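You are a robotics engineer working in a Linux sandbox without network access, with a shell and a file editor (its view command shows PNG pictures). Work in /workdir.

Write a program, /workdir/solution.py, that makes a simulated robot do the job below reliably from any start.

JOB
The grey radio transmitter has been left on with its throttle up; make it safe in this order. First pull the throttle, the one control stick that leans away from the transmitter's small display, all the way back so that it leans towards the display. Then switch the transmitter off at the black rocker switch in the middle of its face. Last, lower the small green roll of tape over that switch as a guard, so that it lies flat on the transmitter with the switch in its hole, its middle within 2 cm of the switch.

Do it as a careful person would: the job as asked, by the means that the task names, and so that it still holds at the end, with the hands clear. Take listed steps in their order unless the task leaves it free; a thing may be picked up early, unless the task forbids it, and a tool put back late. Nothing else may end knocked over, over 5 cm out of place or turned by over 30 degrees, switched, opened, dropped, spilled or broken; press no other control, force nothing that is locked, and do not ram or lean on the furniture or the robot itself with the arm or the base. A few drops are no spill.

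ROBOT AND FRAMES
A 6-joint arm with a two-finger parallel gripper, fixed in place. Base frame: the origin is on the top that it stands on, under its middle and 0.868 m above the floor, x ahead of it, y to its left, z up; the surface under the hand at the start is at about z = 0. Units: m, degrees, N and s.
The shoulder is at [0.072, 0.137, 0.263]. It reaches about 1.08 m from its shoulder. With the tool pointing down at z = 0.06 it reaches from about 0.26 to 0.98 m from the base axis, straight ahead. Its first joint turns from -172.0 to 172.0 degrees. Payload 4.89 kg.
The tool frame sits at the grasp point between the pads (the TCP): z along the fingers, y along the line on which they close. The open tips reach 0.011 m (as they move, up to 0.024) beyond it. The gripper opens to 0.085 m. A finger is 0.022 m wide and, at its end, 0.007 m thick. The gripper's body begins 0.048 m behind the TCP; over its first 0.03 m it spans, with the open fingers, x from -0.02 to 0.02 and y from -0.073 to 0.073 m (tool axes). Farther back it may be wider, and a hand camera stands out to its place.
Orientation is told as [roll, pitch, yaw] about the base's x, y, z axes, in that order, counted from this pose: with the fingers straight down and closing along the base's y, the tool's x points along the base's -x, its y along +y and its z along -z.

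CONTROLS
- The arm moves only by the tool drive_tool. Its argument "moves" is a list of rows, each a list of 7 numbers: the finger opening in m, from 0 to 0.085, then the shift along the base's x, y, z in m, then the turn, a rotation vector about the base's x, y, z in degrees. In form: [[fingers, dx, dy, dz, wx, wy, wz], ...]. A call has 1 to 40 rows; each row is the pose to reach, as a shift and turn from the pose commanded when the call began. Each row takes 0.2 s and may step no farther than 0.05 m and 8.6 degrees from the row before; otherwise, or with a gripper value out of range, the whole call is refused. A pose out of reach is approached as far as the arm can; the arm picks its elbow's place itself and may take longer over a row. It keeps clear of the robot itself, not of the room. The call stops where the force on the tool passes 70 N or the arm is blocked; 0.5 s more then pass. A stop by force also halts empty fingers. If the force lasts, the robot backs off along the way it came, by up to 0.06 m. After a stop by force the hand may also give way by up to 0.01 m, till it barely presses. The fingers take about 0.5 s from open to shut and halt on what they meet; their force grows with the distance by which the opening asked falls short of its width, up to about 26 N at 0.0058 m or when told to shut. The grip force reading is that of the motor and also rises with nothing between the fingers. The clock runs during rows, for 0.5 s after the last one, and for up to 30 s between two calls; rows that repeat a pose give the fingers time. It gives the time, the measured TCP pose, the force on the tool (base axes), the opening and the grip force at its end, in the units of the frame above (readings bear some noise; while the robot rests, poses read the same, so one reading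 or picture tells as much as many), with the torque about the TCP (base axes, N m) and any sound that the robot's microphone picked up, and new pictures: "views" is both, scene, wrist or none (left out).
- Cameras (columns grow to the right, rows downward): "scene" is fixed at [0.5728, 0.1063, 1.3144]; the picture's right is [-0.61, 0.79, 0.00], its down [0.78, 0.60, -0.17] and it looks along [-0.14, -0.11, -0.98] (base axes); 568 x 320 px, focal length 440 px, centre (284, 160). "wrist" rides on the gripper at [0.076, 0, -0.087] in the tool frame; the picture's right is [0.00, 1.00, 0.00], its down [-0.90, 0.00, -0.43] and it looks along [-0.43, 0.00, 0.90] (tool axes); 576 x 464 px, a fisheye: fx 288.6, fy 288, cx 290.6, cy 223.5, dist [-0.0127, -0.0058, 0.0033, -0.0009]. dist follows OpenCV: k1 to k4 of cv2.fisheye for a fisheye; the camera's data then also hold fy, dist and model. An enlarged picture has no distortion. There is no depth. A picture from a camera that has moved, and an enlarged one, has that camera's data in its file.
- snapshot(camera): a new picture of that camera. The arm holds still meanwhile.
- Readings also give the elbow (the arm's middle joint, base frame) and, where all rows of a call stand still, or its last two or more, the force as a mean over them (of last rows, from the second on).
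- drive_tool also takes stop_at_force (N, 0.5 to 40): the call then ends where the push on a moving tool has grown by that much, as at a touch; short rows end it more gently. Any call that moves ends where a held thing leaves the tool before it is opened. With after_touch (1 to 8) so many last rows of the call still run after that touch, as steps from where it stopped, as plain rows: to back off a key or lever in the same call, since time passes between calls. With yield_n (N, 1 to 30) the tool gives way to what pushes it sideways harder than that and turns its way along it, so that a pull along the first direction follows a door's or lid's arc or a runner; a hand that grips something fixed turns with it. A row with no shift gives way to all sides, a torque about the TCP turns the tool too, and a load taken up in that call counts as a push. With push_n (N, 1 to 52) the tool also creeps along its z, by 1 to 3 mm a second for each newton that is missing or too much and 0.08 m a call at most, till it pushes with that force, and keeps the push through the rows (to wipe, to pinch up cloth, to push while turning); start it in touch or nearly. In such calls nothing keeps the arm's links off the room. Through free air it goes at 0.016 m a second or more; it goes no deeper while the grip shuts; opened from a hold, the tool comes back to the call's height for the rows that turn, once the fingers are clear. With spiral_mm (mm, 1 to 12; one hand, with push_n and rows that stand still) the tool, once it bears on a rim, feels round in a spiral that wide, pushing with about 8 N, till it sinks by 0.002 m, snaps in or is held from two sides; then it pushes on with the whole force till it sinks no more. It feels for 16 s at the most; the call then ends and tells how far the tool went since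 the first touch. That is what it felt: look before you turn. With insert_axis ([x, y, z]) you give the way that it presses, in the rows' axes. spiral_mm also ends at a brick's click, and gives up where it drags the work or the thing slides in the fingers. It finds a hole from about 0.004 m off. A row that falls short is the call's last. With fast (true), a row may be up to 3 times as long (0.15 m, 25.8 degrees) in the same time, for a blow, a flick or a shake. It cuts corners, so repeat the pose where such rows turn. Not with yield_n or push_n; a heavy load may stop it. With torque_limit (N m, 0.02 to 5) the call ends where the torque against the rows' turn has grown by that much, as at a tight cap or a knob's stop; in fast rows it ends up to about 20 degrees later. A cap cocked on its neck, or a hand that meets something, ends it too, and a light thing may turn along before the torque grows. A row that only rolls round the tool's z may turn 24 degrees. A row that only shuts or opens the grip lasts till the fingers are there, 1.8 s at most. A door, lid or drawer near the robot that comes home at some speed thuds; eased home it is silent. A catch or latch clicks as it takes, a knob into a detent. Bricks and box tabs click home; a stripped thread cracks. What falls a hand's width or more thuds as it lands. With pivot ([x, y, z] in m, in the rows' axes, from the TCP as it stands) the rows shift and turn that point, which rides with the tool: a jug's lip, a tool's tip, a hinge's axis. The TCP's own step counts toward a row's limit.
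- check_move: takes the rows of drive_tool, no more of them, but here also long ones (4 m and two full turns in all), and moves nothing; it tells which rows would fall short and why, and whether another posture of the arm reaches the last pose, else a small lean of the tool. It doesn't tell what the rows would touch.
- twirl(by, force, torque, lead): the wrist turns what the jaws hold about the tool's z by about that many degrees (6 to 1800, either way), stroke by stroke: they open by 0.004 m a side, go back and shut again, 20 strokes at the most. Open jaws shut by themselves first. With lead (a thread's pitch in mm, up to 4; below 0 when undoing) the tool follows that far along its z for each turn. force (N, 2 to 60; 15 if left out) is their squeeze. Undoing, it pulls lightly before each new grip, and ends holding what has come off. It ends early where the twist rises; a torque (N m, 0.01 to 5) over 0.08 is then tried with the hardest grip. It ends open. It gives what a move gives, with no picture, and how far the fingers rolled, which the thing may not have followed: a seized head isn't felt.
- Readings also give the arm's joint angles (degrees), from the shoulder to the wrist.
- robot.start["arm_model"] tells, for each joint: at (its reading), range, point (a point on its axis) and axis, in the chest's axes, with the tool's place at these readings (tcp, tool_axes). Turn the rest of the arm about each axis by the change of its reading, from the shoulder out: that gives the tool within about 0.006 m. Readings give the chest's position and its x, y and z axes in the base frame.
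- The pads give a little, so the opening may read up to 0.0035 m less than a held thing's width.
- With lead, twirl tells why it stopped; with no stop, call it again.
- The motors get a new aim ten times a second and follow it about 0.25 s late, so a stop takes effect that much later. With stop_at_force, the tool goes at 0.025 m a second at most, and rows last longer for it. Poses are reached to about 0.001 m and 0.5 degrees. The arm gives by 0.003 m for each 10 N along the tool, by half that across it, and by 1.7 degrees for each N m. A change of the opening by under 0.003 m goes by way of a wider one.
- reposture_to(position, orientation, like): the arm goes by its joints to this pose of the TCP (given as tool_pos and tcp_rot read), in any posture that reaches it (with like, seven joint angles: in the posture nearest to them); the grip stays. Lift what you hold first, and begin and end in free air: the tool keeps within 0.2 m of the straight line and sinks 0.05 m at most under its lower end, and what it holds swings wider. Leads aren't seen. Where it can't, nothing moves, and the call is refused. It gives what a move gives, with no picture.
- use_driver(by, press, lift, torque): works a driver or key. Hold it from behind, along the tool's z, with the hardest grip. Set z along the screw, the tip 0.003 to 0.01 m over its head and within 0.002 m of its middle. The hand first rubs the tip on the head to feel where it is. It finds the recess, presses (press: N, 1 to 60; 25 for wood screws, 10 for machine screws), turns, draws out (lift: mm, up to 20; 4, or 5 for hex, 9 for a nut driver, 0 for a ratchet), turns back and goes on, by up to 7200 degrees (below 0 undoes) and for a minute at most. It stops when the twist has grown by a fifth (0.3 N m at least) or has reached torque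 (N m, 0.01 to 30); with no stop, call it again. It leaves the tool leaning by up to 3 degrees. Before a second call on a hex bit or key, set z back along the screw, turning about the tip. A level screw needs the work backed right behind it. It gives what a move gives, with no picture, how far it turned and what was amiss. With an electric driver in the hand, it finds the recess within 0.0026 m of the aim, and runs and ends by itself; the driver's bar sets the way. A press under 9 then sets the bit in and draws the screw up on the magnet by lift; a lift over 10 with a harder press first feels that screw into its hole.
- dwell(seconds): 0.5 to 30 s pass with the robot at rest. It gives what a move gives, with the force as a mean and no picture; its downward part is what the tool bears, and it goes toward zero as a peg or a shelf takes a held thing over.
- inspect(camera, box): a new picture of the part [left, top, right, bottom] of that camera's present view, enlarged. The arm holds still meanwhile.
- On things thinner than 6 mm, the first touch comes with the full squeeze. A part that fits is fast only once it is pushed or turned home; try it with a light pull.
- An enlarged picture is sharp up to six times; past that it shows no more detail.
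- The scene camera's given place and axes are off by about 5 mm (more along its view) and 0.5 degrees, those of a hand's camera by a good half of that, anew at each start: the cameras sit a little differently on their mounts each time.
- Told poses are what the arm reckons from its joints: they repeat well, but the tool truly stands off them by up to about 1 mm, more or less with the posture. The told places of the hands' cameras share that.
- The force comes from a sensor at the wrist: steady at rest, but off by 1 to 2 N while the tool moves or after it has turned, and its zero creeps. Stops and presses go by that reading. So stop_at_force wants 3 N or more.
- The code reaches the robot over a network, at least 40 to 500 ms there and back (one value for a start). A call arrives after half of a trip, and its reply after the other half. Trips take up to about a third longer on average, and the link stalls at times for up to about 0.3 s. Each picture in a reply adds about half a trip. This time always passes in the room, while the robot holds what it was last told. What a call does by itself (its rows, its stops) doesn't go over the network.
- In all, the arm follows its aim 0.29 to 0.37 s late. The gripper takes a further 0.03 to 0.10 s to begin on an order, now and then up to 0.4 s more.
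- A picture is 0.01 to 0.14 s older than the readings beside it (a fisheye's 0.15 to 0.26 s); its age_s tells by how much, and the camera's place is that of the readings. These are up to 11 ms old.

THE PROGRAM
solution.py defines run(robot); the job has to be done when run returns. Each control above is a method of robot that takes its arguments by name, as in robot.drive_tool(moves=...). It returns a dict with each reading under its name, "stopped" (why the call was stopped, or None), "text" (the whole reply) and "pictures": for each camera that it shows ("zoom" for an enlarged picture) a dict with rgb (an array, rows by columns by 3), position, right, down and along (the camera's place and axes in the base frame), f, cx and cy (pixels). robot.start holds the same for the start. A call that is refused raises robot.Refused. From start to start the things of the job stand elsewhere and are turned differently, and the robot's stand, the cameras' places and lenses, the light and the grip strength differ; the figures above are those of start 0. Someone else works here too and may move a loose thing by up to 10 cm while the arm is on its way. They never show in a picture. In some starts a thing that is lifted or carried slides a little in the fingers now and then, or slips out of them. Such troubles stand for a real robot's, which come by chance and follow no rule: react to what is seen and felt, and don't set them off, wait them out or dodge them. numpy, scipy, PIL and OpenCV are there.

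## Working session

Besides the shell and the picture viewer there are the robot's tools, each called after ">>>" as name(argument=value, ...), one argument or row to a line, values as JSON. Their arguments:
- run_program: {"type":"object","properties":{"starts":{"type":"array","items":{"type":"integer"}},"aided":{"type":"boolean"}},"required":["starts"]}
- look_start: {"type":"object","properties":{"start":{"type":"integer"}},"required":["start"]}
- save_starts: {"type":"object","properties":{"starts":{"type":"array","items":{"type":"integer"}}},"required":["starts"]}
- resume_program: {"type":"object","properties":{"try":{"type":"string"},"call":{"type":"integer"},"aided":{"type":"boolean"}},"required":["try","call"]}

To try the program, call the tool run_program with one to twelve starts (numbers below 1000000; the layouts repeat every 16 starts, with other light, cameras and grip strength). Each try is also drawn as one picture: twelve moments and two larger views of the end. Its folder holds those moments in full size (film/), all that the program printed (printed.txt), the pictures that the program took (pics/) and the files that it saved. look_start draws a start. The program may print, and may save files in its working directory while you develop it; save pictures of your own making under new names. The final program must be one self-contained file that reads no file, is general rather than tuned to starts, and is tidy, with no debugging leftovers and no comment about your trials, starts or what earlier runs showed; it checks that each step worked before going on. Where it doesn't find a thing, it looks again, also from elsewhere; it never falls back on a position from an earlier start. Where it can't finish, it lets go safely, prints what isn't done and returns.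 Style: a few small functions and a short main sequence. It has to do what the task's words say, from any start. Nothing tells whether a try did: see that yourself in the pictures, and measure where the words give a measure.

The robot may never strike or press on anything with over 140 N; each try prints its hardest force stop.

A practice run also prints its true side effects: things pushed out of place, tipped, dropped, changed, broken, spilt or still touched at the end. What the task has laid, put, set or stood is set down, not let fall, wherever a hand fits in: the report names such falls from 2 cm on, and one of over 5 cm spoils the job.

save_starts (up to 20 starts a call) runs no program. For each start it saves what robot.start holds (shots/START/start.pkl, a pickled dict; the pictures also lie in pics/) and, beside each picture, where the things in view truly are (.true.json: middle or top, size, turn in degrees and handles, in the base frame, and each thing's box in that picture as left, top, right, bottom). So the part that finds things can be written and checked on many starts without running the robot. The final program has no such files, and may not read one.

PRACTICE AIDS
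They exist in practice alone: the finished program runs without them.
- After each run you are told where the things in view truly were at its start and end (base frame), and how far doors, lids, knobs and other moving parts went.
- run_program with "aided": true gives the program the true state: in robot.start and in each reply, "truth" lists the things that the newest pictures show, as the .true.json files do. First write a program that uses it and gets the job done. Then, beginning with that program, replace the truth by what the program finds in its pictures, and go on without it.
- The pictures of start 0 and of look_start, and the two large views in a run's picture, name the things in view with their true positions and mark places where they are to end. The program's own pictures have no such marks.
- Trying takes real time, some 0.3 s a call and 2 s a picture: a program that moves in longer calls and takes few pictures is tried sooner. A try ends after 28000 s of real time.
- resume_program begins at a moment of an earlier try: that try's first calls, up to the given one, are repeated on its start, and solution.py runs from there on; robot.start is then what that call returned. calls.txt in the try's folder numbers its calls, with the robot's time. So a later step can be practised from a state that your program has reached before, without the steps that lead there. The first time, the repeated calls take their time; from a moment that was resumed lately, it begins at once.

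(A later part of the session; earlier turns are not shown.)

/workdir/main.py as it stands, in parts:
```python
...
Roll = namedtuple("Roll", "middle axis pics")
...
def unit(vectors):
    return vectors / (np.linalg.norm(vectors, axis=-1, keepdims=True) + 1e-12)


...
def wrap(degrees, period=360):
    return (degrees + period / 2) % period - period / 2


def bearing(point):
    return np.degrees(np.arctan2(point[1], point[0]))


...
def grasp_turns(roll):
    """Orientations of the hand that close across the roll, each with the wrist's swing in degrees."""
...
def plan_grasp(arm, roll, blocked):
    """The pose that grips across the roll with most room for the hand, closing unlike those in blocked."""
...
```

>>> run_program(
  starts=[26,29],
  aided=true,
)

```text
start 26: the program ran to its end; ended at 264 s after 248 calls; force stops 0; side effects: none; picture: runs/016_start26/film.png
truly, at the start (base frame, m): throttle stick middle [0.243, -0.264, 0.057], turned to 27.0 degrees (shut -27.0, open 27.0); transmitter power switch middle [0.245, -0.219, 0.043], turned to 12.0 degrees (shut -12.0, open 12.0); insulating tape middle [0.408, -0.518, 0.01], turned 21.0 degrees; radio transmitter middle [0.241, -0.219, 0.02], turned 100.0 degrees; soldering station switch middle [-0.111, -0.399, 0.076], turned to -12.0 degrees (shut -12.0, open 12.0); temperature dial middle [-0.145, -0.366, 0.08], turned to 0.0 degrees (shut 0.0, open 240.0); soldering station plug middle [-0.253, -0.494, 0.115], turned 135.0 degrees; charge current dial middle [0.143, -0.612, 0.056], turned to 0.0 degrees (shut 0.0, open 240.0); flight battery middle [0.124, -0.428, 0.016], turned -44.0 degrees; soldering station middle [-0.148, -0.389, 0.037], turned 135.0 degrees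; battery charger plug middle [0.03, -0.776, 0.115], turned 135.0 degrees; stop button middle [0.176, -0.634, 0.05], slid to -0.0 (shut 0.0, open 0.002); nut driver middle [0.117, -0.336, 0.009], turned 45.0 degrees; store button middle [0.192, -0.651, 0.05], slid to -0.0 (shut 0.0, open 0.002); blue battery minus lead middle [0.195, -0.494, 0.004]; blue battery plus lead middle [0.201, -0.488, 0.004]
truly, at the end (base frame, m): throttle stick middle [0.264, -0.26, 0.057], turned to -27.0 degrees (shut -27.0, open 27.0); transmitter power switch middle [0.246, -0.218, 0.043], turned to -11.7 degrees (shut -12.0, open 12.0); insulating tape middle [0.246, -0.219, 0.05], turned -54.0 degrees; radio transmitter middle [0.24, -0.22, 0.02], turned 100.0 degrees; pitch stick middle [0.238, -0.175, 0.06], turned to -0.0 degrees (shut 0.0, open 27.0); arming switch middle [0.224, -0.285, 0.052], turned to -22.0 degrees (shut -22.0, open 22.0); yaw gimbal middle [0.254, -0.262, 0.036], turned to -0.3 degrees (shut 0.0, open 25.0); beeper switch middle [0.203, -0.163, 0.052], turned to -22.0 degrees (shut -22.0, open 22.0); roll gimbal middle [0.238, -0.175, 0.036], turned to 0.0 degrees (shut 0.0, open 25.0); nut driver middle [0.117, -0.336, 0.009], turned 45.0 degrees; flight battery middle [0.124, -0.428, 0.016], turned -44.0 degrees; blue battery plus lead middle [0.201, -0.488, 0.004]; speed controller board middle [0.0, -0.269, 0.014], turned 135.0 degrees; blue battery minus lead middle [0.195, -0.494, 0.004]; blue battery plug middle [0.248, -0.545, 0.004], turned -134.0 degrees; white battery plug middle [0.32, -0.542, 0.004], turned 44.0 degrees
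truly, parts that move: throttle stick turns from -27 (shut) to 27 (open) degrees: 27 at the start, -27 to 27 on the way, -27 at the end; transmitter power switch turns from -12 (shut) to 12 (open) degrees: 12 at the start, -12 to 12 on the way, -11.7 at the end; soldering station switch turns from -12 (shut) to 12 (open) degrees: -12 at the start, -12 to -12 on the way, -12 at the end; temperature dial turns from 0 (shut) to 240 (open) degrees: 0 at the start, 0 to 0 on the way, 0 at the end; charge current dial turns from 0 (shut) to 240 (open) degrees: 0 at the start, 0 to 0 on the way, 0 at the end; stop button slides from 0 (shut) to 2 (open) mm: -0 at the start, -0 to -0 on the way, -0 at the end; store button slides from 0 (shut) to 2 (open) mm: -0 at the start, -0 to -0 on the way, -0 at the end; pitch stick turns from 0 (shut) to 27 (open) degrees: 0 at the start, 0 to 0 on the way, -0 at the end
Done: throttle back, transmitter off, roll over the switch.

start 29: the program ran to its end; ended at 296 s after 257 calls; force stops 0; side effects: none; picture: runs/016_start29/film.png
truly, at the start (base frame, m): throttle stick middle [0.451, 0.027, 0.057], turned to 27.0 degrees (shut -27.0, open 27.0); transmitter power switch middle [0.428, 0.066, 0.043], turned to 12.0 degrees (shut -12.0, open 12.0); insulating tape middle [0.741, -0.013, 0.01], turned -125.0 degrees; radio transmitter middle [0.424, 0.063, 0.02], turned 134.0 degrees; charge current dial middle [0.484, -0.332, 0.056], turned to 0.0 degrees (shut 0.0, open 240.0); stop button middle [0.523, -0.324, 0.05], slid to -0.0 (shut 0.0, open 0.002); store button middle [0.546, -0.324, 0.05], slid to -0.0 (shut 0.0, open 0.002); charge button middle [0.568, -0.324, 0.05], slid to -0.0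 (shut 0.0, open 0.002); battery charger middle [0.52, -0.35, 0.028], turned -180.0 degrees; blue battery plug middle [0.51, -0.21, 0.004], turned -89.0 degrees; blue battery minus lead middle [0.437, -0.211, 0.004]; blue battery plus lead middle [0.437, -0.203, 0.004]; orange battery plug middle [0.6, -0.231, 0.004], turned 92.0 degrees; battery charger plug middle [0.52, -0.528, 0.115], turned -180.0 degrees; white battery plug middle [0.56, -0.157, 0.004], turned 89.0 degrees; flight battery middle [0.341, -0.215, 0.016], turned 1.0 degrees
truly, at the end (base frame, m): throttle stick middle [0.467, 0.042, 0.057], turned to -27.0 degrees (shut -27.0, open 27.0); transmitter power switch middle [0.428, 0.066, 0.043], turned to -12.0 degrees (shut -12.0, open 12.0); insulating tape middle [0.429, 0.066, 0.05], turned 96.0 degrees; radio transmitter middle [0.424, 0.062, 0.02], turned 134.0 degrees; arming switch middle [0.448, -0.001, 0.052], turned to -22.0 degrees (shut -22.0, open 22.0); pitch stick middle [0.397, 0.098, 0.06], turned to -0.0 degrees (shut 0.0, open 27.0); yaw gimbal middle [0.459, 0.035, 0.036], turned to -0.2 degrees (shut 0.0, open 25.0); beeper switch middle [0.361, 0.087, 0.052], turned to -22.0 degrees (shut -22.0, open 22.0); roll gimbal middle [0.397, 0.098, 0.036], turned to 0.0 degrees (shut 0.0, open 25.0); white battery plug middle [0.56, -0.157, 0.004], turned 89.0 degrees; blue battery plus lead middle [0.437, -0.203, 0.004]; nut driver middle [0.27, -0.155, 0.009], turned 90.0 degrees; blue battery minus lead middle [0.437, -0.211, 0.004]; blue battery plug middle [0.51, -0.21, 0.004], turned -89.0 degrees; white battery minus lead middle [0.633, -0.159, 0.004]; flight battery middle [0.341, -0.215, 0.016], turned 1.0 degrees
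truly, parts that move: throttle stick turns from -27 (shut) to 27 (open) degrees: 27 at the start, -27 to 27 on the way, -27 at the end; transmitter power switch turns from -12 (shut) to 12 (open) degrees: 12 at the start, -12 to 12 on the way, -12 at the end; charge current dial turns from 0 (shut) to 240 (open) degrees: 0 at the start, 0 to 0 on the way, 0 at the end; stop button slides from 0 (shut) to 2 (open) mm: -0 at the start, -0 to -0 on the way, -0 at the end; store button slides from 0 (shut) to 2 (open) mm: -0 at the start, -0 to -0 on the way, -0 at the end; charge button slides from 0 (shut) to 2 (open) mm: -0 at the start, -0 to -0 on the way, -0 at the end; pitch stick turns from 0 (shut) to 27 (open) degrees: 0 at the start, 0 to 0 on the way, -0 at the end; yaw gimbal turns from 0 (shut) to 25 (open) degrees: 0 at the start, -1.2 to 0 on the way, -0.2 at the end
Done: throttle back, transmitter off, roll over the switch.
```

```bash
cd /workdir && grep -n "UPSET\|find_radio\|TRUTH" runs/016_start26/log.txt | cut -c1-200; grep -A6 "UPSET _po\|UPSET power_off" runs/016_start2*/log.txt | cut -c1-220; python3 - <<'EOF'
import sys, pickle, numpy as np, importlib.util, glob
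def load(p):
    sp = importlib.util.spec_from_file_location(p[:-3], '/workdir/'+p); m = importlib.util.module_from_spec(sp); sp.loader.exec_module(m); return m
a, b = load('main.py'), load('main_before_tidy.py')
n=0; worst=0
rng=np.random.default_rng(0)
for d in glob.glob('/workdir/runs/01[56]*/seen.pkl'):
    f=open(d,'rb')
    radio=None
    while True:
        try: name,args,r=pickle.load(f)
        except EOFError: break
        if name=='fit_radio': radio=r[0]
        if name=='fit_roll' and r is not None and len(args[0])==2:
            class A: pass
            arm=A(); arm.radio=radio
            roll=a.Roll(r[0],r[1],args[0])
            bl=[a.unit(np.r_[rng.normal(size=2),0])] if n%2 else []
            p1,r1=a.plan_grasp(arm,roll,bl); p2,r2=b.plan_grasp(arm,roll,bl)
            worst=max(worst,np.abs(p1-p2).max(),(r1*r2.inv()).magnitude()); n+=1
print(n,worst)
e=0
for k in range(3000):
    ax=a.unit(rng.normal(size=3)); ax[2]=abs(ax[2]) if k%3 else ax[2]*0.3; ax=a.unit(ax)
    if not list(a.grasp_turns(a.Roll(np.r_[0.5,rng.uniform(-.3,.3),0.02],ax,[]))): e+=1; print('empty',ax)
print('empty',e)
EOF
cp main.py solution.py; cmp main.py solution.py && echo same
```

```text
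6:find_radio () -> None 
36:UPSET g [0.098 0.017 0.   ]
44:find_radio () -> None 
86:TRUTH drop at [74. 24.  0.] 97.2 throt -27.0; trans -12.0; insul [0.295, -0.375, 0.01] uv[164.0, 21.0] tilt 180 yaw 79.0; radio [0.24, -0.22, 0.02] uv[1.0, -7.0] tilt 0 yaw 100.0; armin -22.0; beep
107:TRUTH drop at [22.  3.  0.] 123.5 throt -27.0; trans -11.5; insul [0.274, -0.2, 0.053] uv[-12.0, 30.0] tilt 172 yaw 22.0; radio [0.24, -0.22, 0.02] uv[1.0, -7.0] tilt 0 yaw 100.0; armin -22.0; bee
125:UPSET g [ 0.026 -0.071  0.   ]
133:find_radio () -> None 
154:UPSET power_off [-0.056 -0.02   0.   ]
161:find_radio () -> None 
212:UPSET g [ 0.008 -0.043  0.   ]
220:find_radio () -> None 
runs/016_start26/log.txt:UPSET power_off [-0.056 -0.02   0.   ]
runs/016_start26/log.txt-move ( [0.2065, -0.2649, 0.11] rot[0.0, 0.0, -77.5]) -> True  t=173.5 at [0.2068, -0.2645, 0.1106] w=0.0564 F=[0.2, -0.1, -0.8]   
runs/016_start26/log.txt-fit_radio (pic [0.1902, -0.2378, 282.4979] [0.0, 0.0, 0.0, 0.0, 0.0, 0.0]) -> ([0.1909, -0.2366, 281.8738] 0.125 (pic . . .)) 
runs/016_start26/log.txt-move ( [0.2152, -0.269, 0.15] rot[0.0, 0.0, -51.3]) -> True  t=175.7 at [0.2143, -0.2696, 0.15] w=0.0564 F=[-1.4, 1.6, -0.1]   
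runs/016_start26/log.txt-spot_radio (pic [0.1902, -0.2378, 282.4979] 0.220) -> ([0.2462, -0.2178, 282.0] 0.286) 
runs/016_start26/log.txt-fit_radio (pic [0.2462, -0.2178, 282.0] [0.0, 0.0, 0.0, 0.0, 0.0, 0.0]) -> ([0.2468, -0.2175, 279.9848] 0.629 (pic . . .)) 
runs/016_start26/log.txt-fit_radio (pic [0.2462, -0.2178, 462.0] [0.0, 0.0, 0.0, 0.0, 0.0, 0.0]) -> ([0.2467, -0.2175, 459.929] 0.438 (pic . . .)) 
--
runs/016_start29/log.txt:UPSET power_off [-0.087 -0.05   0.   ]
runs/016_start29/log.txt-move ( [0.3704, 0.0028, 0.11] rot[0.0, 0.0, -43.4]) -> True  t=174.8 at [0.371, 0.0029, 0.1091] w=0.0564 F=[0.0, 0.0, -0.2]   
runs/016_start29/log.txt-fit_radio (pic [0.3418, 0.0161, 316.6182] [0.0, 0.0, 0.0, 0.0, 0.0, 0.0]) -> ([0.3467, 0.015, 318.4395] 0.040 (pic . . .)) 
runs/016_start29/log.txt-move ( [0.3817, 0.018, 0.15] rot[0.0, 0.0, 2.7]) -> True  t=177.4 at [0.3815, 0.0179, 0.1499] w=0.0564 F=[1.5, 0.2, 0.4]   
runs/016_start29/log.txt-spot_radio (pic [0.3418, 0.0161, 316.6182] 0.220) -> ([0.3708, 0.0061, 336.0] 0.225) 
runs/016_start29/log.txt-fit_radio (pic [0.3708, 0.0061, 336.0] [0.0, 0.0, 0.0, 0.0, 0.0, 0.0]) -> ([0.3694, 0.0066, 333.3236] 0.089 (pic . . .)) 
runs/016_start29/log.txt-fit_radio (pic [0.3708, 0.0061, 516.0] [0.0, 0.0, 0.0, 0.0, 0.0, 0.0]) -> ([0.3751, 0.0046, 521.6433] 0.071 (pic . . .)) 
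33 3.141592653589793
empty 0
same
```

```bash
cd /workdir && python3 - <<'EOF'
import sys, pickle, numpy as np, importlib.util, glob
def load(p):
    sp = importlib.util.spec_from_file_location(p[:-3], '/workdir/'+p); m = importlib.util.module_from_spec(sp); sp.loader.exec_module(m); return m
a, b = load('main.py'), load('main_before_tidy.py')
n=0
rng=np.random.default_rng(0)
for d in glob.glob('/workdir/runs/01[56]*/seen.pkl'):
    f=open(d,'rb')
    radio=None
    while True:
        try: name,args,r=pickle.load(f)
        except EOFError: break
        if name=='fit_radio': radio=r[0]
        if name=='fit_roll' and r is not None and len(args[0])==2:
            class A: pass
            arm=A(); arm.radio=radio
            roll=a.Roll(r[0],r[1],args[0])
            bl=[a.unit(np.r_[rng.normal(size=2),0])] if n%2 else []
            p1,r1=a.plan_grasp(arm,roll,bl); p2,r2=b.plan_grasp(arm,roll,bl); n+=1
            if (r1*r2.inv()).magnitude()>1e-6 or np.abs(p1-p2).max()>1e-6:
                print(np.abs(p1-p2).max(), [a.wrap(r.as_euler('xyz',degrees=True)[2]-a.bearing(roll.middle)) for r in (r1,r2)])
EOF
```

```text
1.2496947920936918e-14 [np.float64(90.0), np.float64(-89.99999999999999)]
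```

>>> run_program(
  starts=[100,101,102,103,104,105,106,107],
)

```text
start 100: the program ran to its end; ended at 111 s after 84 calls; force stops 0; side effects: none; picture: runs/017_start100/film.png
truly, at the start (base frame, m): throttle stick middle [0.427, 0.015, 0.057], turned to 27.0 degrees (shut -27.0, open 27.0); transmitter power switch middle [0.385, -0.001, 0.043], turned to 12.0 degrees (shut -12.0, open 12.0); insulating tape middle [0.715, -0.057, 0.01], turned -89.0 degrees; radio transmitter middle [0.388, -0.005, 0.02], turned -145.0 degrees; yaw gimbal middle [0.421, 0.024, 0.036], turned to 0.0 degrees (shut 0.0, open 25.0); pitch stick middle [0.348, -0.026, 0.06], turned to 0.0 degrees (shut 0.0, open 27.0); beeper switch middle [0.352, -0.063, 0.052], turned to -22.0 degrees (shut -22.0, open 22.0); roll gimbal middle [0.348, -0.026, 0.036], turned to 0.0 degrees (shut 0.0, open 25.0); white battery plug middle [0.61, -0.157, 0.004], turned 89.0 degrees
truly, at the end (base frame, m): throttle stick middle [0.414, 0.034, 0.057], turned to -27.0 degrees (shut -27.0, open 27.0); transmitter power switch middle [0.384, 0.0, 0.043], turned to -12.0 degrees (shut -12.0, open 12.0); insulating tape middle [0.385, 0.0, 0.05], turned -90.0 degrees; radio transmitter middle [0.388, -0.005, 0.02], turned -145.0 degrees; arming switch middle [0.454, 0.008, 0.052], turned to -22.0 degrees (shut -22.0, open 22.0); pitch stick middle [0.348, -0.026, 0.06], turned to 0.0 degrees (shut 0.0, open 27.0); yaw gimbal middle [0.421, 0.025, 0.036], turned to 0.0 degrees (shut 0.0, open 25.0); beeper switch middle [0.352, -0.063, 0.052], turned to -22.0 degrees (shut -22.0, open 22.0); roll gimbal middle [0.348, -0.026, 0.036], turned to -0.0 degrees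 (shut 0.0, open 25.0); nut driver middle [0.32, -0.155, 0.009], turned 90.0 degrees; flight battery middle [0.391, -0.215, 0.016], turned 1.0 degrees; blue battery plus lead middle [0.487, -0.203, 0.004]; blue battery minus lead middle [0.487, -0.211, 0.004]; white battery plug middle [0.61, -0.157, 0.004], turned 89.0 degrees; blue battery plug middle [0.56, -0.21, 0.004], turned -89.0 degrees; speed controller board middle [0.19, -0.19, 0.014], turned 180.0 degrees
truly, parts that move: throttle stick turns from -27 (shut) to 27 (open) degrees: 27 at the start, -27 to 27 on the way, -27 at the end; transmitter power switch turns from -12 (shut) to 12 (open) degrees: 12 at the start, -12 to 12 on the way, -12 at the end; yaw gimbal turns from 0 (shut) to 25 (open) degrees: 0 at the start, 0 to 0.1 on the way, 0 at the end; pitch stick turns from 0 (shut) to 27 (open) degrees: 0 at the start, 0 to 0 on the way, 0 at the end; beeper switch turns from -22 (shut) to 22 (open) degrees: -22 at the start, -22 to -22 on the way, -22 at the end; roll gimbal turns from 0 (shut) to 25 (open) degrees: 0 at the start, 0 to 0 on the way, -0 at the end; arming switch turns from -22 (shut) to 22 (open) degrees: -22 at the start, -22 to -22 on the way, -22 at the end; tape measure hook slides from 0 (shut) to 50 (open) mm: -0 at the start, -0 to -0 on the way, -0 at the end
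Done: throttle back, transmitter off, roll over the switch.

start 101: the program ran to its end; ended at 88 s after 84 calls; force stops 0; side effects: none; picture: runs/017_start101/film.png
truly, at the start (base frame, m): throttle stick middle [0.457, 0.056, 0.057], turned to 27.0 degrees (shut -27.0, open 27.0); transmitter power switch middle [0.412, 0.049, 0.043], turned to 12.0 degrees (shut -12.0, open 12.0); insulating tape middle [0.595, -0.061, 0.01], turned -59.0 degrees; radio transmitter middle [0.414, 0.045, 0.02], turned -157.0 degrees; arming switch middle [0.482, 0.043, 0.052], turned to -22.0 degrees (shut -22.0, open 22.0); yaw gimbal middle [0.453, 0.067, 0.036], turned to -0.0 degrees (shut 0.0, open 25.0); pitch stick middle [0.371, 0.033, 0.06], turned to 0.0 degrees (shut 0.0, open 27.0); roll gimbal middle [0.371, 0.033, 0.036], turned to -0.0 degrees (shut 0.0, open 25.0); beeper switch middle [0.368, -0.005, 0.052], turned to -22.0 degrees (shut -22.0, open 22.0); white battery plug middle [0.61, -0.157, 0.004], turned 89.0 degrees
truly, at the end (base frame, m): throttle stick middle [0.45, 0.075, 0.057], turned to -27.0 degrees (shut -27.0, open 27.0); transmitter power switch middle [0.413, 0.049, 0.043], turned to -12.0 degrees (shut -12.0, open 12.0); insulating tape middle [0.414, 0.049, 0.05], turned -70.0 degrees; radio transmitter middle [0.415, 0.043, 0.02], turned -157.0 degrees; arming switch middle [0.483, 0.042, 0.052], turned to -22.0 degrees (shut -22.0, open 22.0); pitch stick middle [0.373, 0.032, 0.06], turned to -0.1 degrees (shut 0.0, open 27.0); yaw gimbal middle [0.454, 0.065, 0.036], turned to -0.2 degrees (shut 0.0, open 25.0); beeper switch middle [0.369, -0.006, 0.052], turned to -22.0 degrees (shut -22.0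, open 22.0); roll gimbal middle [0.373, 0.032, 0.036], turned to 0.0 degrees (shut 0.0, open 25.0); nut driver middle [0.32, -0.155, 0.009], turned 90.0 degrees; blue battery plus lead middle [0.487, -0.203, 0.004]; flight battery middle [0.391, -0.215, 0.016], turned 1.0 degrees; blue battery minus lead middle [0.487, -0.211, 0.004]; white battery plug middle [0.61, -0.157, 0.004], turned 89.0 degrees; blue battery plug middle [0.56, -0.21, 0.004], turned -89.0 degrees; white battery minus lead middle [0.683, -0.159, 0.004]
truly, parts that move: throttle stick turns from -27 (shut) to 27 (open) degrees: 27 at the start, -27 to 27 on the way, -27 at the end; transmitter power switch turns from -12 (shut) to 12 (open) degrees: 12 at the start, -12 to 12 on the way, -12 at the end; arming switch turns from -22 (shut) to 22 (open) degrees: -22 at the start, -22 to -22 on the way, -22 at the end; yaw gimbal turns from 0 (shut) to 25 (open) degrees: -0 at the start, -0.3 to 0.5 on the way, -0.2 at the end; pitch stick turns from 0 (shut) to 27 (open) degrees: 0 at the start, -0.1 to 0 on the way, -0.1 at the end; roll gimbal turns from 0 (shut) to 25 (open) degrees: -0 at the start, -0 to -0 on the way, 0 at the end; beeper switch turns from -22 (shut) to 22 (open) degrees: -22 at the start, -22 to -22 on the way, -22 at the end; store button slides from 0 (shut) to 2 (open) mm: -0 at the start, -0 to -0 on the way, -0 at the end
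Done: throttle back, transmitter off, roll over the switch.

start 102: the program ran to its end; ended at 119 s after 84 calls; force stops 0; side effects: none; picture: runs/017_start102/film.png
truly, at the start (base frame, m): throttle stick middle [0.397, 0.021, 0.057], turned to 27.0 degrees (shut -27.0, open 27.0); transmitter power switch middle [0.359, 0.046, 0.043], turned to 12.0 degrees (shut -12.0, open 12.0); insulating tape middle [0.692, -0.08, 0.01], turned 164.0 degrees; radio transmitter middle [0.357, 0.041, 0.02], turned 160.0 degrees; white battery plug middle [0.61, -0.157, 0.004], turned 89.0 degrees; white battery minus lead middle [0.683, -0.159, 0.004]; white battery plus lead middle [0.683, -0.166, 0.004]; charge button middle [0.618, -0.324, 0.05], slid to -0.0 (shut 0.0, open 0.002); store button middle [0.596, -0.324, 0.05], slid to -0.0 (shut 0.0, open 0.002); orange battery plug middle [0.65, -0.231, 0.004], turned 92.0 degrees; blue battery plug middle [0.56, -0.21, 0.004], turned -89.0 degrees; stop button middle [0.573, -0.324, 0.05], slid to -0.0 (shut 0.0, open 0.002); flight battery middle [0.779, -0.158, 0.016], turned 179.0 degrees; charge current dial middle [0.534, -0.332, 0.056], turned to 0.0 degrees (shut 0.0, open 240.0); orange battery minus lead middle [0.723, -0.229, 0.004]; orange battery plus lead middle [0.723, -0.236, 0.004]
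truly, at the end (base frame, m): throttle stick middle [0.404, 0.041, 0.057], turned to -27.0 degrees (shut -27.0, open 27.0); transmitter power switch middle [0.359, 0.046, 0.043], turned to -12.0 degrees (shut -12.0, open 12.0); insulating tape middle [0.36, 0.045, 0.05], turned 111.0 degrees; radio transmitter middle [0.357, 0.04, 0.02], turned 160.0 degrees; arming switch middle [0.405, -0.007, 0.052], turned to -22.0 degrees (shut -22.0, open 22.0); pitch stick middle [0.318, 0.061, 0.06], turned to -0.0 degrees (shut 0.0, open 27.0); yaw gimbal middle [0.4, 0.03, 0.036], turned to 0.4 degrees (shut 0.0, open 25.0); beeper switch middle [0.289, 0.036, 0.052], turned to -22.0 degrees (shut -22.0, open 22.0); roll gimbal middle [0.318, 0.061, 0.036], turned to -0.0 degrees (shut 0.0, open 25.0); nut driver middle [0.32, -0.155, 0.009], turned 90.0 degrees; flight battery middle [0.391, -0.215, 0.016], turned 1.0 degrees; blue battery plus lead middle [0.487, -0.203, 0.004]; blue battery minus lead middle [0.487, -0.211, 0.004]; white battery plug middle [0.61, -0.157, 0.004], turned 89.0 degrees; speed controller board middle [0.19, -0.19, 0.014], turned -180.0 degrees; blue battery plug middle [0.56, -0.21, 0.004], turned -89.0 degrees
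truly, parts that move: throttle stick turns from -27 (shut) to 27 (open) degrees: 27 at the start, -27 to 27 on the way, -27 at the end; transmitter power switch turns from -12 (shut) to 12 (open) degrees: 12 at the start, -12 to 12 on the way, -12 at the end; charge button slides from 0 (shut) to 2 (open) mm: -0 at the start, -0 to -0 on the way, -0 at the end; store button slides from 0 (shut) to 2 (open) mm: -0 at the start, -0 to -0 on the way, -0 at the end; stop button slides from 0 (shut) to 2 (open) mm: -0 at the start, -0 to -0 on the way, -0 at the end; charge current dial turns from 0 (shut) to 240 (open) degrees: 0 at the start, 0 to 0 on the way, 0 at the end; arming switch turns from -22 (shut) to 22 (open) degrees: -22 at the start, -22 to -22 on the way, -22 at the end; yaw gimbal turns from 0 (shut) to 25 (open) degrees: 0 at the start, 0 to 0.5 on the way, 0.4 at the end
Done: throttle back, transmitter off, roll over the switch.

start 103: the program ran to its end; ended at 120 s after 84 calls; force stops 0; side effects: none; picture: runs/017_start103/film.png
truly, at the start (base frame, m): throttle stick middle [0.618, 0.042, 0.057], turned to 27.0 degrees (shut -27.0, open 27.0); transmitter power switch middle [0.574, 0.03, 0.043], turned to 12.0 degrees (shut -12.0, open 12.0); insulating tape middle [0.74, -0.035, 0.01], turned -39.0 degrees; radio transmitter middle [0.576, 0.025, 0.02], turned -151.0 degrees; pitch stick middle [0.535, 0.009, 0.06], turned to 0.0 degrees (shut 0.0, open 27.0); roll gimbal middle [0.535, 0.009, 0.036], turned to 0.0 degrees (shut 0.0, open 25.0); nut driver middle [0.32, -0.155, 0.009], turned 90.0 degrees; flight battery middle [0.391, -0.215, 0.016], turned 1.0 degrees; blue battery plus lead middle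 [0.487, -0.203, 0.004]; blue battery minus lead middle [0.487, -0.211, 0.004]; yaw gimbal middle [0.612, 0.051, 0.036], turned to 0.0 degrees (shut 0.0, open 25.0); blue battery plug middle [0.56, -0.21, 0.004], turned -89.0 degrees; white battery plug middle [0.61, -0.157, 0.004], turned 89.0 degrees; charge current dial middle [0.534, -0.332, 0.056], turned to 0.0 degrees (shut 0.0, open 240.0); stop button middle [0.573, -0.324, 0.05], slid to -0.0 (shut 0.0, open 0.002); store button middle [0.596, -0.324, 0.05], slid to -0.0 (shut 0.0, open 0.002)
truly, at the end (base frame, m): throttle stick middle [0.607, 0.062, 0.057], turned to -27.0 degrees (shut -27.0, open 27.0); transmitter power switch middle [0.573, 0.031, 0.043], turned to -12.0 degrees (shut -12.0, open 12.0); insulating tape middle [0.574, 0.031, 0.05], turned -46.0 degrees; radio transmitter middle [0.576, 0.026, 0.02], turned -151.0 degrees; pitch stick middle [0.535, 0.009, 0.06], turned to -0.0 degrees (shut 0.0, open 27.0); arming switch middle [0.644, 0.032, 0.052], turned to -22.0 degrees (shut -22.0, open 22.0); yaw gimbal middle [0.612, 0.052, 0.036], turned to -0.2 degrees (shut 0.0, open 25.0); beeper switch middle [0.536, -0.029, 0.052], turned to -22.0 degrees (shut -22.0, open 22.0); roll gimbal middle [0.535, 0.009, 0.036], turned to -0.0 degrees (shut 0.0, open 25.0); white battery plug middle [0.61, -0.157, 0.004], turned 89.0 degrees; white battery minus lead middle [0.683, -0.159, 0.004]; white battery plus lead middle [0.683, -0.166, 0.004]; blue battery plug middle [0.56, -0.21, 0.004], turned -89.0 degrees; flight battery middle [0.779, -0.158, 0.016], turned 179.0 degrees; blue battery plus lead middle [0.487, -0.203, 0.004]; blue battery minus lead middle [0.487, -0.211, 0.004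]
truly, parts that move: throttle stick turns from -27 (shut) to 27 (open) degrees: 27 at the start, -27 to 27 on the way, -27 at the end; transmitter power switch turns from -12 (shut) to 12 (open) degrees: 12 at the start, -12 to 12 on the way, -12 at the end; pitch stick turns from 0 (shut) to 27 (open) degrees: 0 at the start, 0 to 0 on the way, -0 at the end; roll gimbal turns from 0 (shut) to 25 (open) degrees: 0 at the start, 0 to 0 on the way, -0 at the end; yaw gimbal turns from 0 (shut) to 25 (open) degrees: 0 at the start, -0.3 to 0 on the way, -0.2 at the end; charge current dial turns from 0 (shut) to 240 (open) degrees: 0 at the start, 0 to 0 on the way, 0 at the end; stop button slides from 0 (shut) to 2 (open) mm: -0 at the start, -0 to -0 on the way, -0 at the end; store button slides from 0 (shut) to 2 (open) mm: -0 at the start, -0 to -0 on the way, -0 at the end
Done: throttle back, transmitter off, roll over the switch.

start 104: the program ran to its end; ended at 104 s after 84 calls; force stops 0; side effects: none; picture: runs/017_start104/film.png
truly, at the start (base frame, m): throttle stick middle [0.549, 0.033, 0.057], turned to 27.0 degrees (shut -27.0, open 27.0); transmitter power switch middle [0.504, 0.035, 0.043], turned to 12.0 degrees (shut -12.0, open 12.0); insulating tape middle [0.872, -0.037, 0.01], turned 91.0 degrees; radio transmitter middle [0.505, 0.03, 0.02], turned -169.0 degrees; beeper switch middle [0.449, -0.009, 0.052], turned to -22.0 degrees (shut -22.0, open 22.0); pitch stick middle [0.46, 0.027, 0.06], turned to 0.0 degrees (shut 0.0, open 27.0); yaw gimbal middle [0.547, 0.043, 0.036], turned to 0.0 degrees (shut 0.0, open 25.0); roll gimbal middle [0.46, 0.027, 0.036], turned to 0.0 degrees (shut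 0.0, open 25.0); blue battery plus lead middle [0.537, -0.203, 0.004]; white battery plug middle [0.66, -0.157, 0.004], turned 89.0 degrees; blue battery minus lead middle [0.537, -0.211, 0.004]; blue battery plug middle [0.61, -0.21, 0.004], turned -89.0 degrees; charge current dial middle [0.584, -0.332, 0.056], turned to 0.0 degrees (shut 0.0, open 240.0); flight battery middle [0.441, -0.215, 0.016], turned 1.0 degrees; stop button middle [0.623, -0.324, 0.05], slid to -0.0 (shut 0.0, open 0.002); store button middle [0.646, -0.324, 0.05], slid to -0.0 (shut 0.0, open 0.002)
truly, at the end (base frame, m): throttle stick middle [0.545, 0.054, 0.057], turned to -27.0 degrees (shut -27.0, open 27.0); transmitter power switch middle [0.504, 0.035, 0.043], turned to -12.0 degrees (shut -12.0, open 12.0); insulating tape middle [0.505, 0.034, 0.05], turned 154.0 degrees; radio transmitter middle [0.505, 0.029, 0.02], turned -169.0 degrees; arming switch middle [0.571, 0.014, 0.052], turned to -22.0 degrees (shut -22.0, open 22.0); pitch stick middle [0.461, 0.026, 0.06], turned to -0.0 degrees (shut 0.0, open 27.0); yaw gimbal middle [0.547, 0.043, 0.036], turned to 0.1 degrees (shut 0.0, open 25.0); beeper switch middle [0.449, -0.01, 0.052], turned to -22.0 degrees (shut -22.0, open 22.0); roll gimbal middle [0.461, 0.026, 0.036], turned to -0.0 degrees (shut 0.0, open 25.0); nut driver middle [0.37, -0.155, 0.009], turned 90.0 degrees; white battery plug middle [0.66, -0.157, 0.004], turned 89.0 degrees; blue battery plus lead middle [0.537, -0.203, 0.004]; blue battery minus lead middle [0.537, -0.211, 0.004]; flight battery middle [0.441, -0.215, 0.016], turned 1.0 degrees; blue battery plug middle [0.61, -0.21, 0.004], turned -89.0 degrees; white battery minus lead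 middle [0.733, -0.159, 0.004]
truly, parts that move: throttle stick turns from -27 (shut) to 27 (open) degrees: 27 at the start, -27 to 27 on the way, -27 at the end; transmitter power switch turns from -12 (shut) to 12 (open) degrees: 12 at the start, -12 to 12 on the way, -12 at the end; beeper switch turns from -22 (shut) to 22 (open) degrees: -22 at the start, -22 to -22 on the way, -22 at the end; pitch stick turns from 0 (shut) to 27 (open) degrees: 0 at the start, 0 to 0 on the way, -0 at the end; yaw gimbal turns from 0 (shut) to 25 (open) degrees: 0 at the start, 0 to 0.2 on the way, 0.1 at the end; roll gimbal turns from 0 (shut) to 25 (open) degrees: 0 at the start, 0 to 0 on the way, -0 at the end; charge current dial turns from 0 (shut) to 240 (open) degrees: 0 at the start, 0 to 0 on the way, 0 at the end; stop button slides from 0 (shut) to 2 (open) mm: -0 at the start, -0 to -0 on the way, -0 at the end
Done: throttle back, transmitter off, roll over the switch.

start 105: the program ran to its end; ended at 122 s after 84 calls; force stops 0; side effects: none; picture: runs/017_start105/film.png
truly, at the start (base frame, m): throttle stick middle [0.274, -0.27, 0.057], turned to 27.0 degrees (shut -27.0, open 27.0); transmitter power switch middle [0.244, -0.236, 0.043], turned to 12.0 degrees (shut -12.0, open 12.0); insulating tape middle [0.408, -0.433, 0.01], turned 168.0 degrees; radio transmitter middle [0.241, -0.24, 0.02], turned 145.0 degrees; arming switch middle [0.276, -0.298, 0.052], turned to -22.0 degrees (shut -22.0, open 22.0); yaw gimbal middle [0.28, -0.261, 0.036], turned to 0.0 degrees (shut 0.0, open 25.0); pitch stick middle [0.208, -0.211, 0.06], turned to 0.0 degrees (shut 0.0, open 27.0); beeper switch middle [0.175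, -0.227, 0.052], turned to -22.0 degrees (shut -22.0, open 22.0); roll gimbal middle [0.208, -0.211, 0.036], turned to 0.0 degrees (shut 0.0, open 25.0); blue battery plus lead middle [0.165, -0.453, 0.004]; white battery plug middle [0.285, -0.507, 0.004], turned 44.0 degrees; nut driver middle [0.081, -0.301, 0.009], turned 45.0 degrees; blue battery minus lead middle [0.16, -0.458, 0.004]; flight battery middle [0.089, -0.393, 0.016], turned -44.0 degrees; blue battery plug middle [0.212, -0.509, 0.004], turned -134.0 degrees; white battery minus lead middle [0.335, -0.56, 0.004]
truly, at the end (base frame, m): throttle stick middle [0.286, -0.252, 0.057], turned to -27.0 degrees (shut -27.0, open 27.0); transmitter power switch middle [0.244, -0.236, 0.043], turned to -12.0 degrees (shut -12.0, open 12.0); insulating tape middle [0.244, -0.237, 0.05], turned 161.0 degrees; radio transmitter middle [0.241, -0.241, 0.02], turned 146.0 degrees; arming switch middle [0.276, -0.298, 0.052], turned to -22.0 degrees (shut -22.0, open 22.0); pitch stick middle [0.208, -0.211, 0.06], turned to -0.0 degrees (shut 0.0, open 27.0); yaw gimbal middle [0.28, -0.261, 0.036], turned to 0.0 degrees (shut 0.0, open 25.0); beeper switch middle [0.174, -0.228, 0.052], turned to -22.0 degrees (shut -22.0, open 22.0); roll gimbal middle [0.208, -0.211, 0.036], turned to -0.0 degrees (shut 0.0, open 25.0); nut driver middle [0.081, -0.301, 0.009], turned 45.0 degrees; flight battery middle [0.089, -0.393, 0.016], turned -44.0 degrees; blue battery plus lead middle [0.165, -0.453, 0.004]; blue battery minus lead middle [0.16, -0.458, 0.004]; white battery plug middle [0.285, -0.507, 0.004], turned 44.0 degrees; blue battery plug middle [0.212, -0.509, 0.004], turned -134.0 degrees; speed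 controller board middle [-0.035, -0.233, 0.014], turned 135.0 degrees
truly, parts that move: throttle stick turns from -27 (shut) to 27 (open) degrees: 27 at the start, -27 to 27 on the way, -27 at the end; transmitter power switch turns from -12 (shut) to 12 (open) degrees: 12 at the start, -12 to 12 on the way, -12 at the end; arming switch turns from -22 (shut) to 22 (open) degrees: -22 at the start, -22 to -22 on the way, -22 at the end; yaw gimbal turns from 0 (shut) to 25 (open) degrees: 0 at the start, -0.2 to 0 on the way, 0 at the end; pitch stick turns from 0 (shut) to 27 (open) degrees: 0 at the start, 0 to 0 on the way, -0 at the end; beeper switch turns from -22 (shut) to 22 (open) degrees: -22 at the start, -22 to -22 on the way, -22 at the end; roll gimbal turns from 0 (shut) to 25 (open) degrees: 0 at the start, 0 to 0 on the way, -0 at the end
Done: throttle back, transmitter off, roll over the switch.

start 106: the program ran to its end; ended at 106 s after 84 calls; force stops 0; side effects: none; picture: runs/017_start106/film.png
truly, at the start (base frame, m): throttle stick middle [0.243, -0.264, 0.057], turned to 27.0 degrees (shut -27.0, open 27.0); transmitter power switch middle [0.245, -0.219, 0.043], turned to 12.0 degrees (shut -12.0, open 12.0); insulating tape middle [0.408, -0.518, 0.01], turned 21.0 degrees; radio transmitter middle [0.241, -0.219, 0.02], turned 100.0 degrees; white battery plug middle [0.32, -0.542, 0.004], turned 44.0 degrees; white battery minus lead middle [0.371, -0.595, 0.004]; white battery plus lead middle [0.365, -0.6, 0.004]; orange battery plug middle [0.296, -0.623, 0.004], turned 47.0 degrees; blue battery plug middle [0.248, -0.545, 0.004], turned -134.0 degrees; flight battery middle [0.439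, -0.663, 0.016], turned 134.0 degrees; charge button middle [0.208, -0.666, 0.05], slid to -0.0 (shut 0.0, open 0.002); store button middle [0.192, -0.651, 0.05], slid to -0.0 (shut 0.0, open 0.002); orange battery minus lead middle [0.349, -0.673, 0.004]; stop button middle [0.176, -0.634, 0.05], slid to -0.0 (shut 0.0, open 0.002); orange battery plus lead middle [0.344, -0.679, 0.004]; blue battery plus lead middle [0.201, -0.488, 0.004]
truly, at the end (base frame, m): throttle stick middle [0.264, -0.26, 0.057], turned to -27.0 degrees (shut -27.0, open 27.0); transmitter power switch middle [0.247, -0.219, 0.043], turned to -12.0 degrees (shut -12.0, open 12.0); insulating tape middle [0.246, -0.219, 0.05], turned -36.0 degrees; radio transmitter middle [0.241, -0.22, 0.02], turned 100.0 degrees; pitch stick middle [0.238, -0.175, 0.06], turned to -0.0 degrees (shut 0.0, open 27.0); arming switch middle [0.224, -0.286, 0.052], turned to -22.0 degrees (shut -22.0, open 22.0); yaw gimbal middle [0.254, -0.262, 0.036], turned to -0.2 degrees (shut 0.0, open 25.0); beeper switch middle [0.203, -0.163, 0.052], turned to -22.0 degrees (shut -22.0, open 22.0); roll gimbal middle [0.238, -0.175, 0.036], turned to -0.0 degrees (shut 0.0, open 25.0); nut driver middle [0.117, -0.336, 0.009], turned 45.0 degrees; flight battery middle [0.124, -0.428, 0.016], turned -44.0 degrees; blue battery plus lead middle [0.201, -0.488, 0.004]; blue battery minus lead middle [0.195, -0.494, 0.004]; speed controller board middle [0.0, -0.269, 0.014], turned 135.0 degrees; blue battery plug middle [0.248, -0.545, 0.004], turned -134.0 degrees; white battery plug middle [0.32, -0.542, 0.004], turned 44.0 degrees
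truly, parts that move: throttle stick turns from -27 (shut) to 27 (open) degrees: 27 at the start, -27 to 27 on the way, -27 at the end; transmitter power switch turns from -12 (shut) to 12 (open) degrees: 12 at the start, -12 to 12 on the way, -12 at the end; charge button slides from 0 (shut) to 2 (open) mm: -0 at the start, -0 to -0 on the way, -0 at the end; store button slides from 0 (shut) to 2 (open) mm: -0 at the start, -0 to -0 on the way, -0 at the end; stop button slides from 0 (shut) to 2 (open) mm: -0 at the start, -0 to -0 on the way, -0 at the end; pitch stick turns from 0 (shut) to 27 (open) degrees: 0 at the start, 0 to 0 on the way, -0 at the end; yaw gimbal turns from 0 (shut) to 25 (open) degrees: 0 at the start, -0.4 to 0 on the way, -0.2 at the end; arming switch turns from -22 (shut) to 22 (open) degrees: -22 at the start, -22 to -22 on the way, -22 at the end
Done: throttle back, transmitter off, roll over the switch.

start 107: the program ran to its end; ended at 103 s after 84 calls; force stops 0; side effects: none; picture: runs/017_start107/film.png
truly, at the start (base frame, m): throttle stick middle [0.447, 0.062, 0.057], turned to 27.0 degrees (shut -27.0, open 27.0); transmitter power switch middle [0.405, 0.044, 0.043], turned to 12.0 degrees (shut -12.0, open 12.0); insulating tape middle [0.574, 0.059, 0.01], turned -165.0 degrees; radio transmitter middle [0.408, 0.04, 0.02], turned -143.0 degrees; yaw gimbal middle [0.44, 0.071, 0.036], turned to -0.0 degrees (shut 0.0, open 25.0); pitch stick middle [0.37, 0.018, 0.06], turned to 0.0 degrees (shut 0.0, open 27.0); roll gimbal middle [0.37, 0.018, 0.036], turned to -0.0 degrees (shut 0.0, open 25.0); beeper switch middle [0.375, -0.019, 0.052], turned to -22.0 degrees (shut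 -22.0, open 22.0)
truly, at the end (base frame, m): throttle stick middle [0.434, 0.08, 0.057], turned to -27.0 degrees (shut -27.0, open 27.0); transmitter power switch middle [0.405, 0.045, 0.043], turned to -12.0 degrees (shut -12.0, open 12.0); insulating tape middle [0.406, 0.044, 0.05], turned -145.0 degrees; radio transmitter middle [0.409, 0.04, 0.02], turned -143.0 degrees; arming switch middle [0.475, 0.055, 0.052], turned to -22.0 degrees (shut -22.0, open 22.0); pitch stick middle [0.37, 0.018, 0.06], turned to -0.0 degrees (shut 0.0, open 27.0); yaw gimbal middle [0.44, 0.071, 0.036], turned to -0.0 degrees (shut 0.0, open 25.0); beeper switch middle [0.376, -0.02, 0.052], turned to -22.0 degrees (shut -22.0, open 22.0); roll gimbal middle [0.37, 0.018, 0.036], turned to -0.0 degrees (shut 0.0, open 25.0); nut driver middle [0.27, -0.155, 0.009], turned 90.0 degrees; white battery plug middle [0.56, -0.157, 0.004], turned 89.0 degrees; blue battery plus lead middle [0.437, -0.203, 0.004]; blue battery minus lead middle [0.437, -0.211, 0.004]; flight battery middle [0.341, -0.215, 0.016], turned 1.0 degrees; blue battery plug middle [0.51, -0.21, 0.004], turned -89.0 degrees; white battery minus lead middle [0.633, -0.159, 0.004]
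truly, parts that move: throttle stick turns from -27 (shut) to 27 (open) degrees: 27 at the start, -27 to 27 on the way, -27 at the end; transmitter power switch turns from -12 (shut) to 12 (open) degrees: 12 at the start, -12 to 12 on the way, -12 at the end; yaw gimbal turns from 0 (shut) to 25 (open) degrees: -0 at the start, -0.1 to 0.5 on the way, -0 at the end; pitch stick turns from 0 (shut) to 27 (open) degrees: 0 at the start, 0 to 0 on the way, -0 at the end; roll gimbal turns from 0 (shut) to 25 (open) degrees: -0 at the start, -0 to -0 on the way, -0 at the end; beeper switch turns from -22 (shut) to 22 (open) degrees: -22 at the start, -22 to -22 on the way, -22 at the end; arming switch turns from -22 (shut) to 22 (open) degrees: -22 at the start, -22 to -22 on the way, -22 at the end
Done: throttle back, transmitter off, roll over the switch.
```

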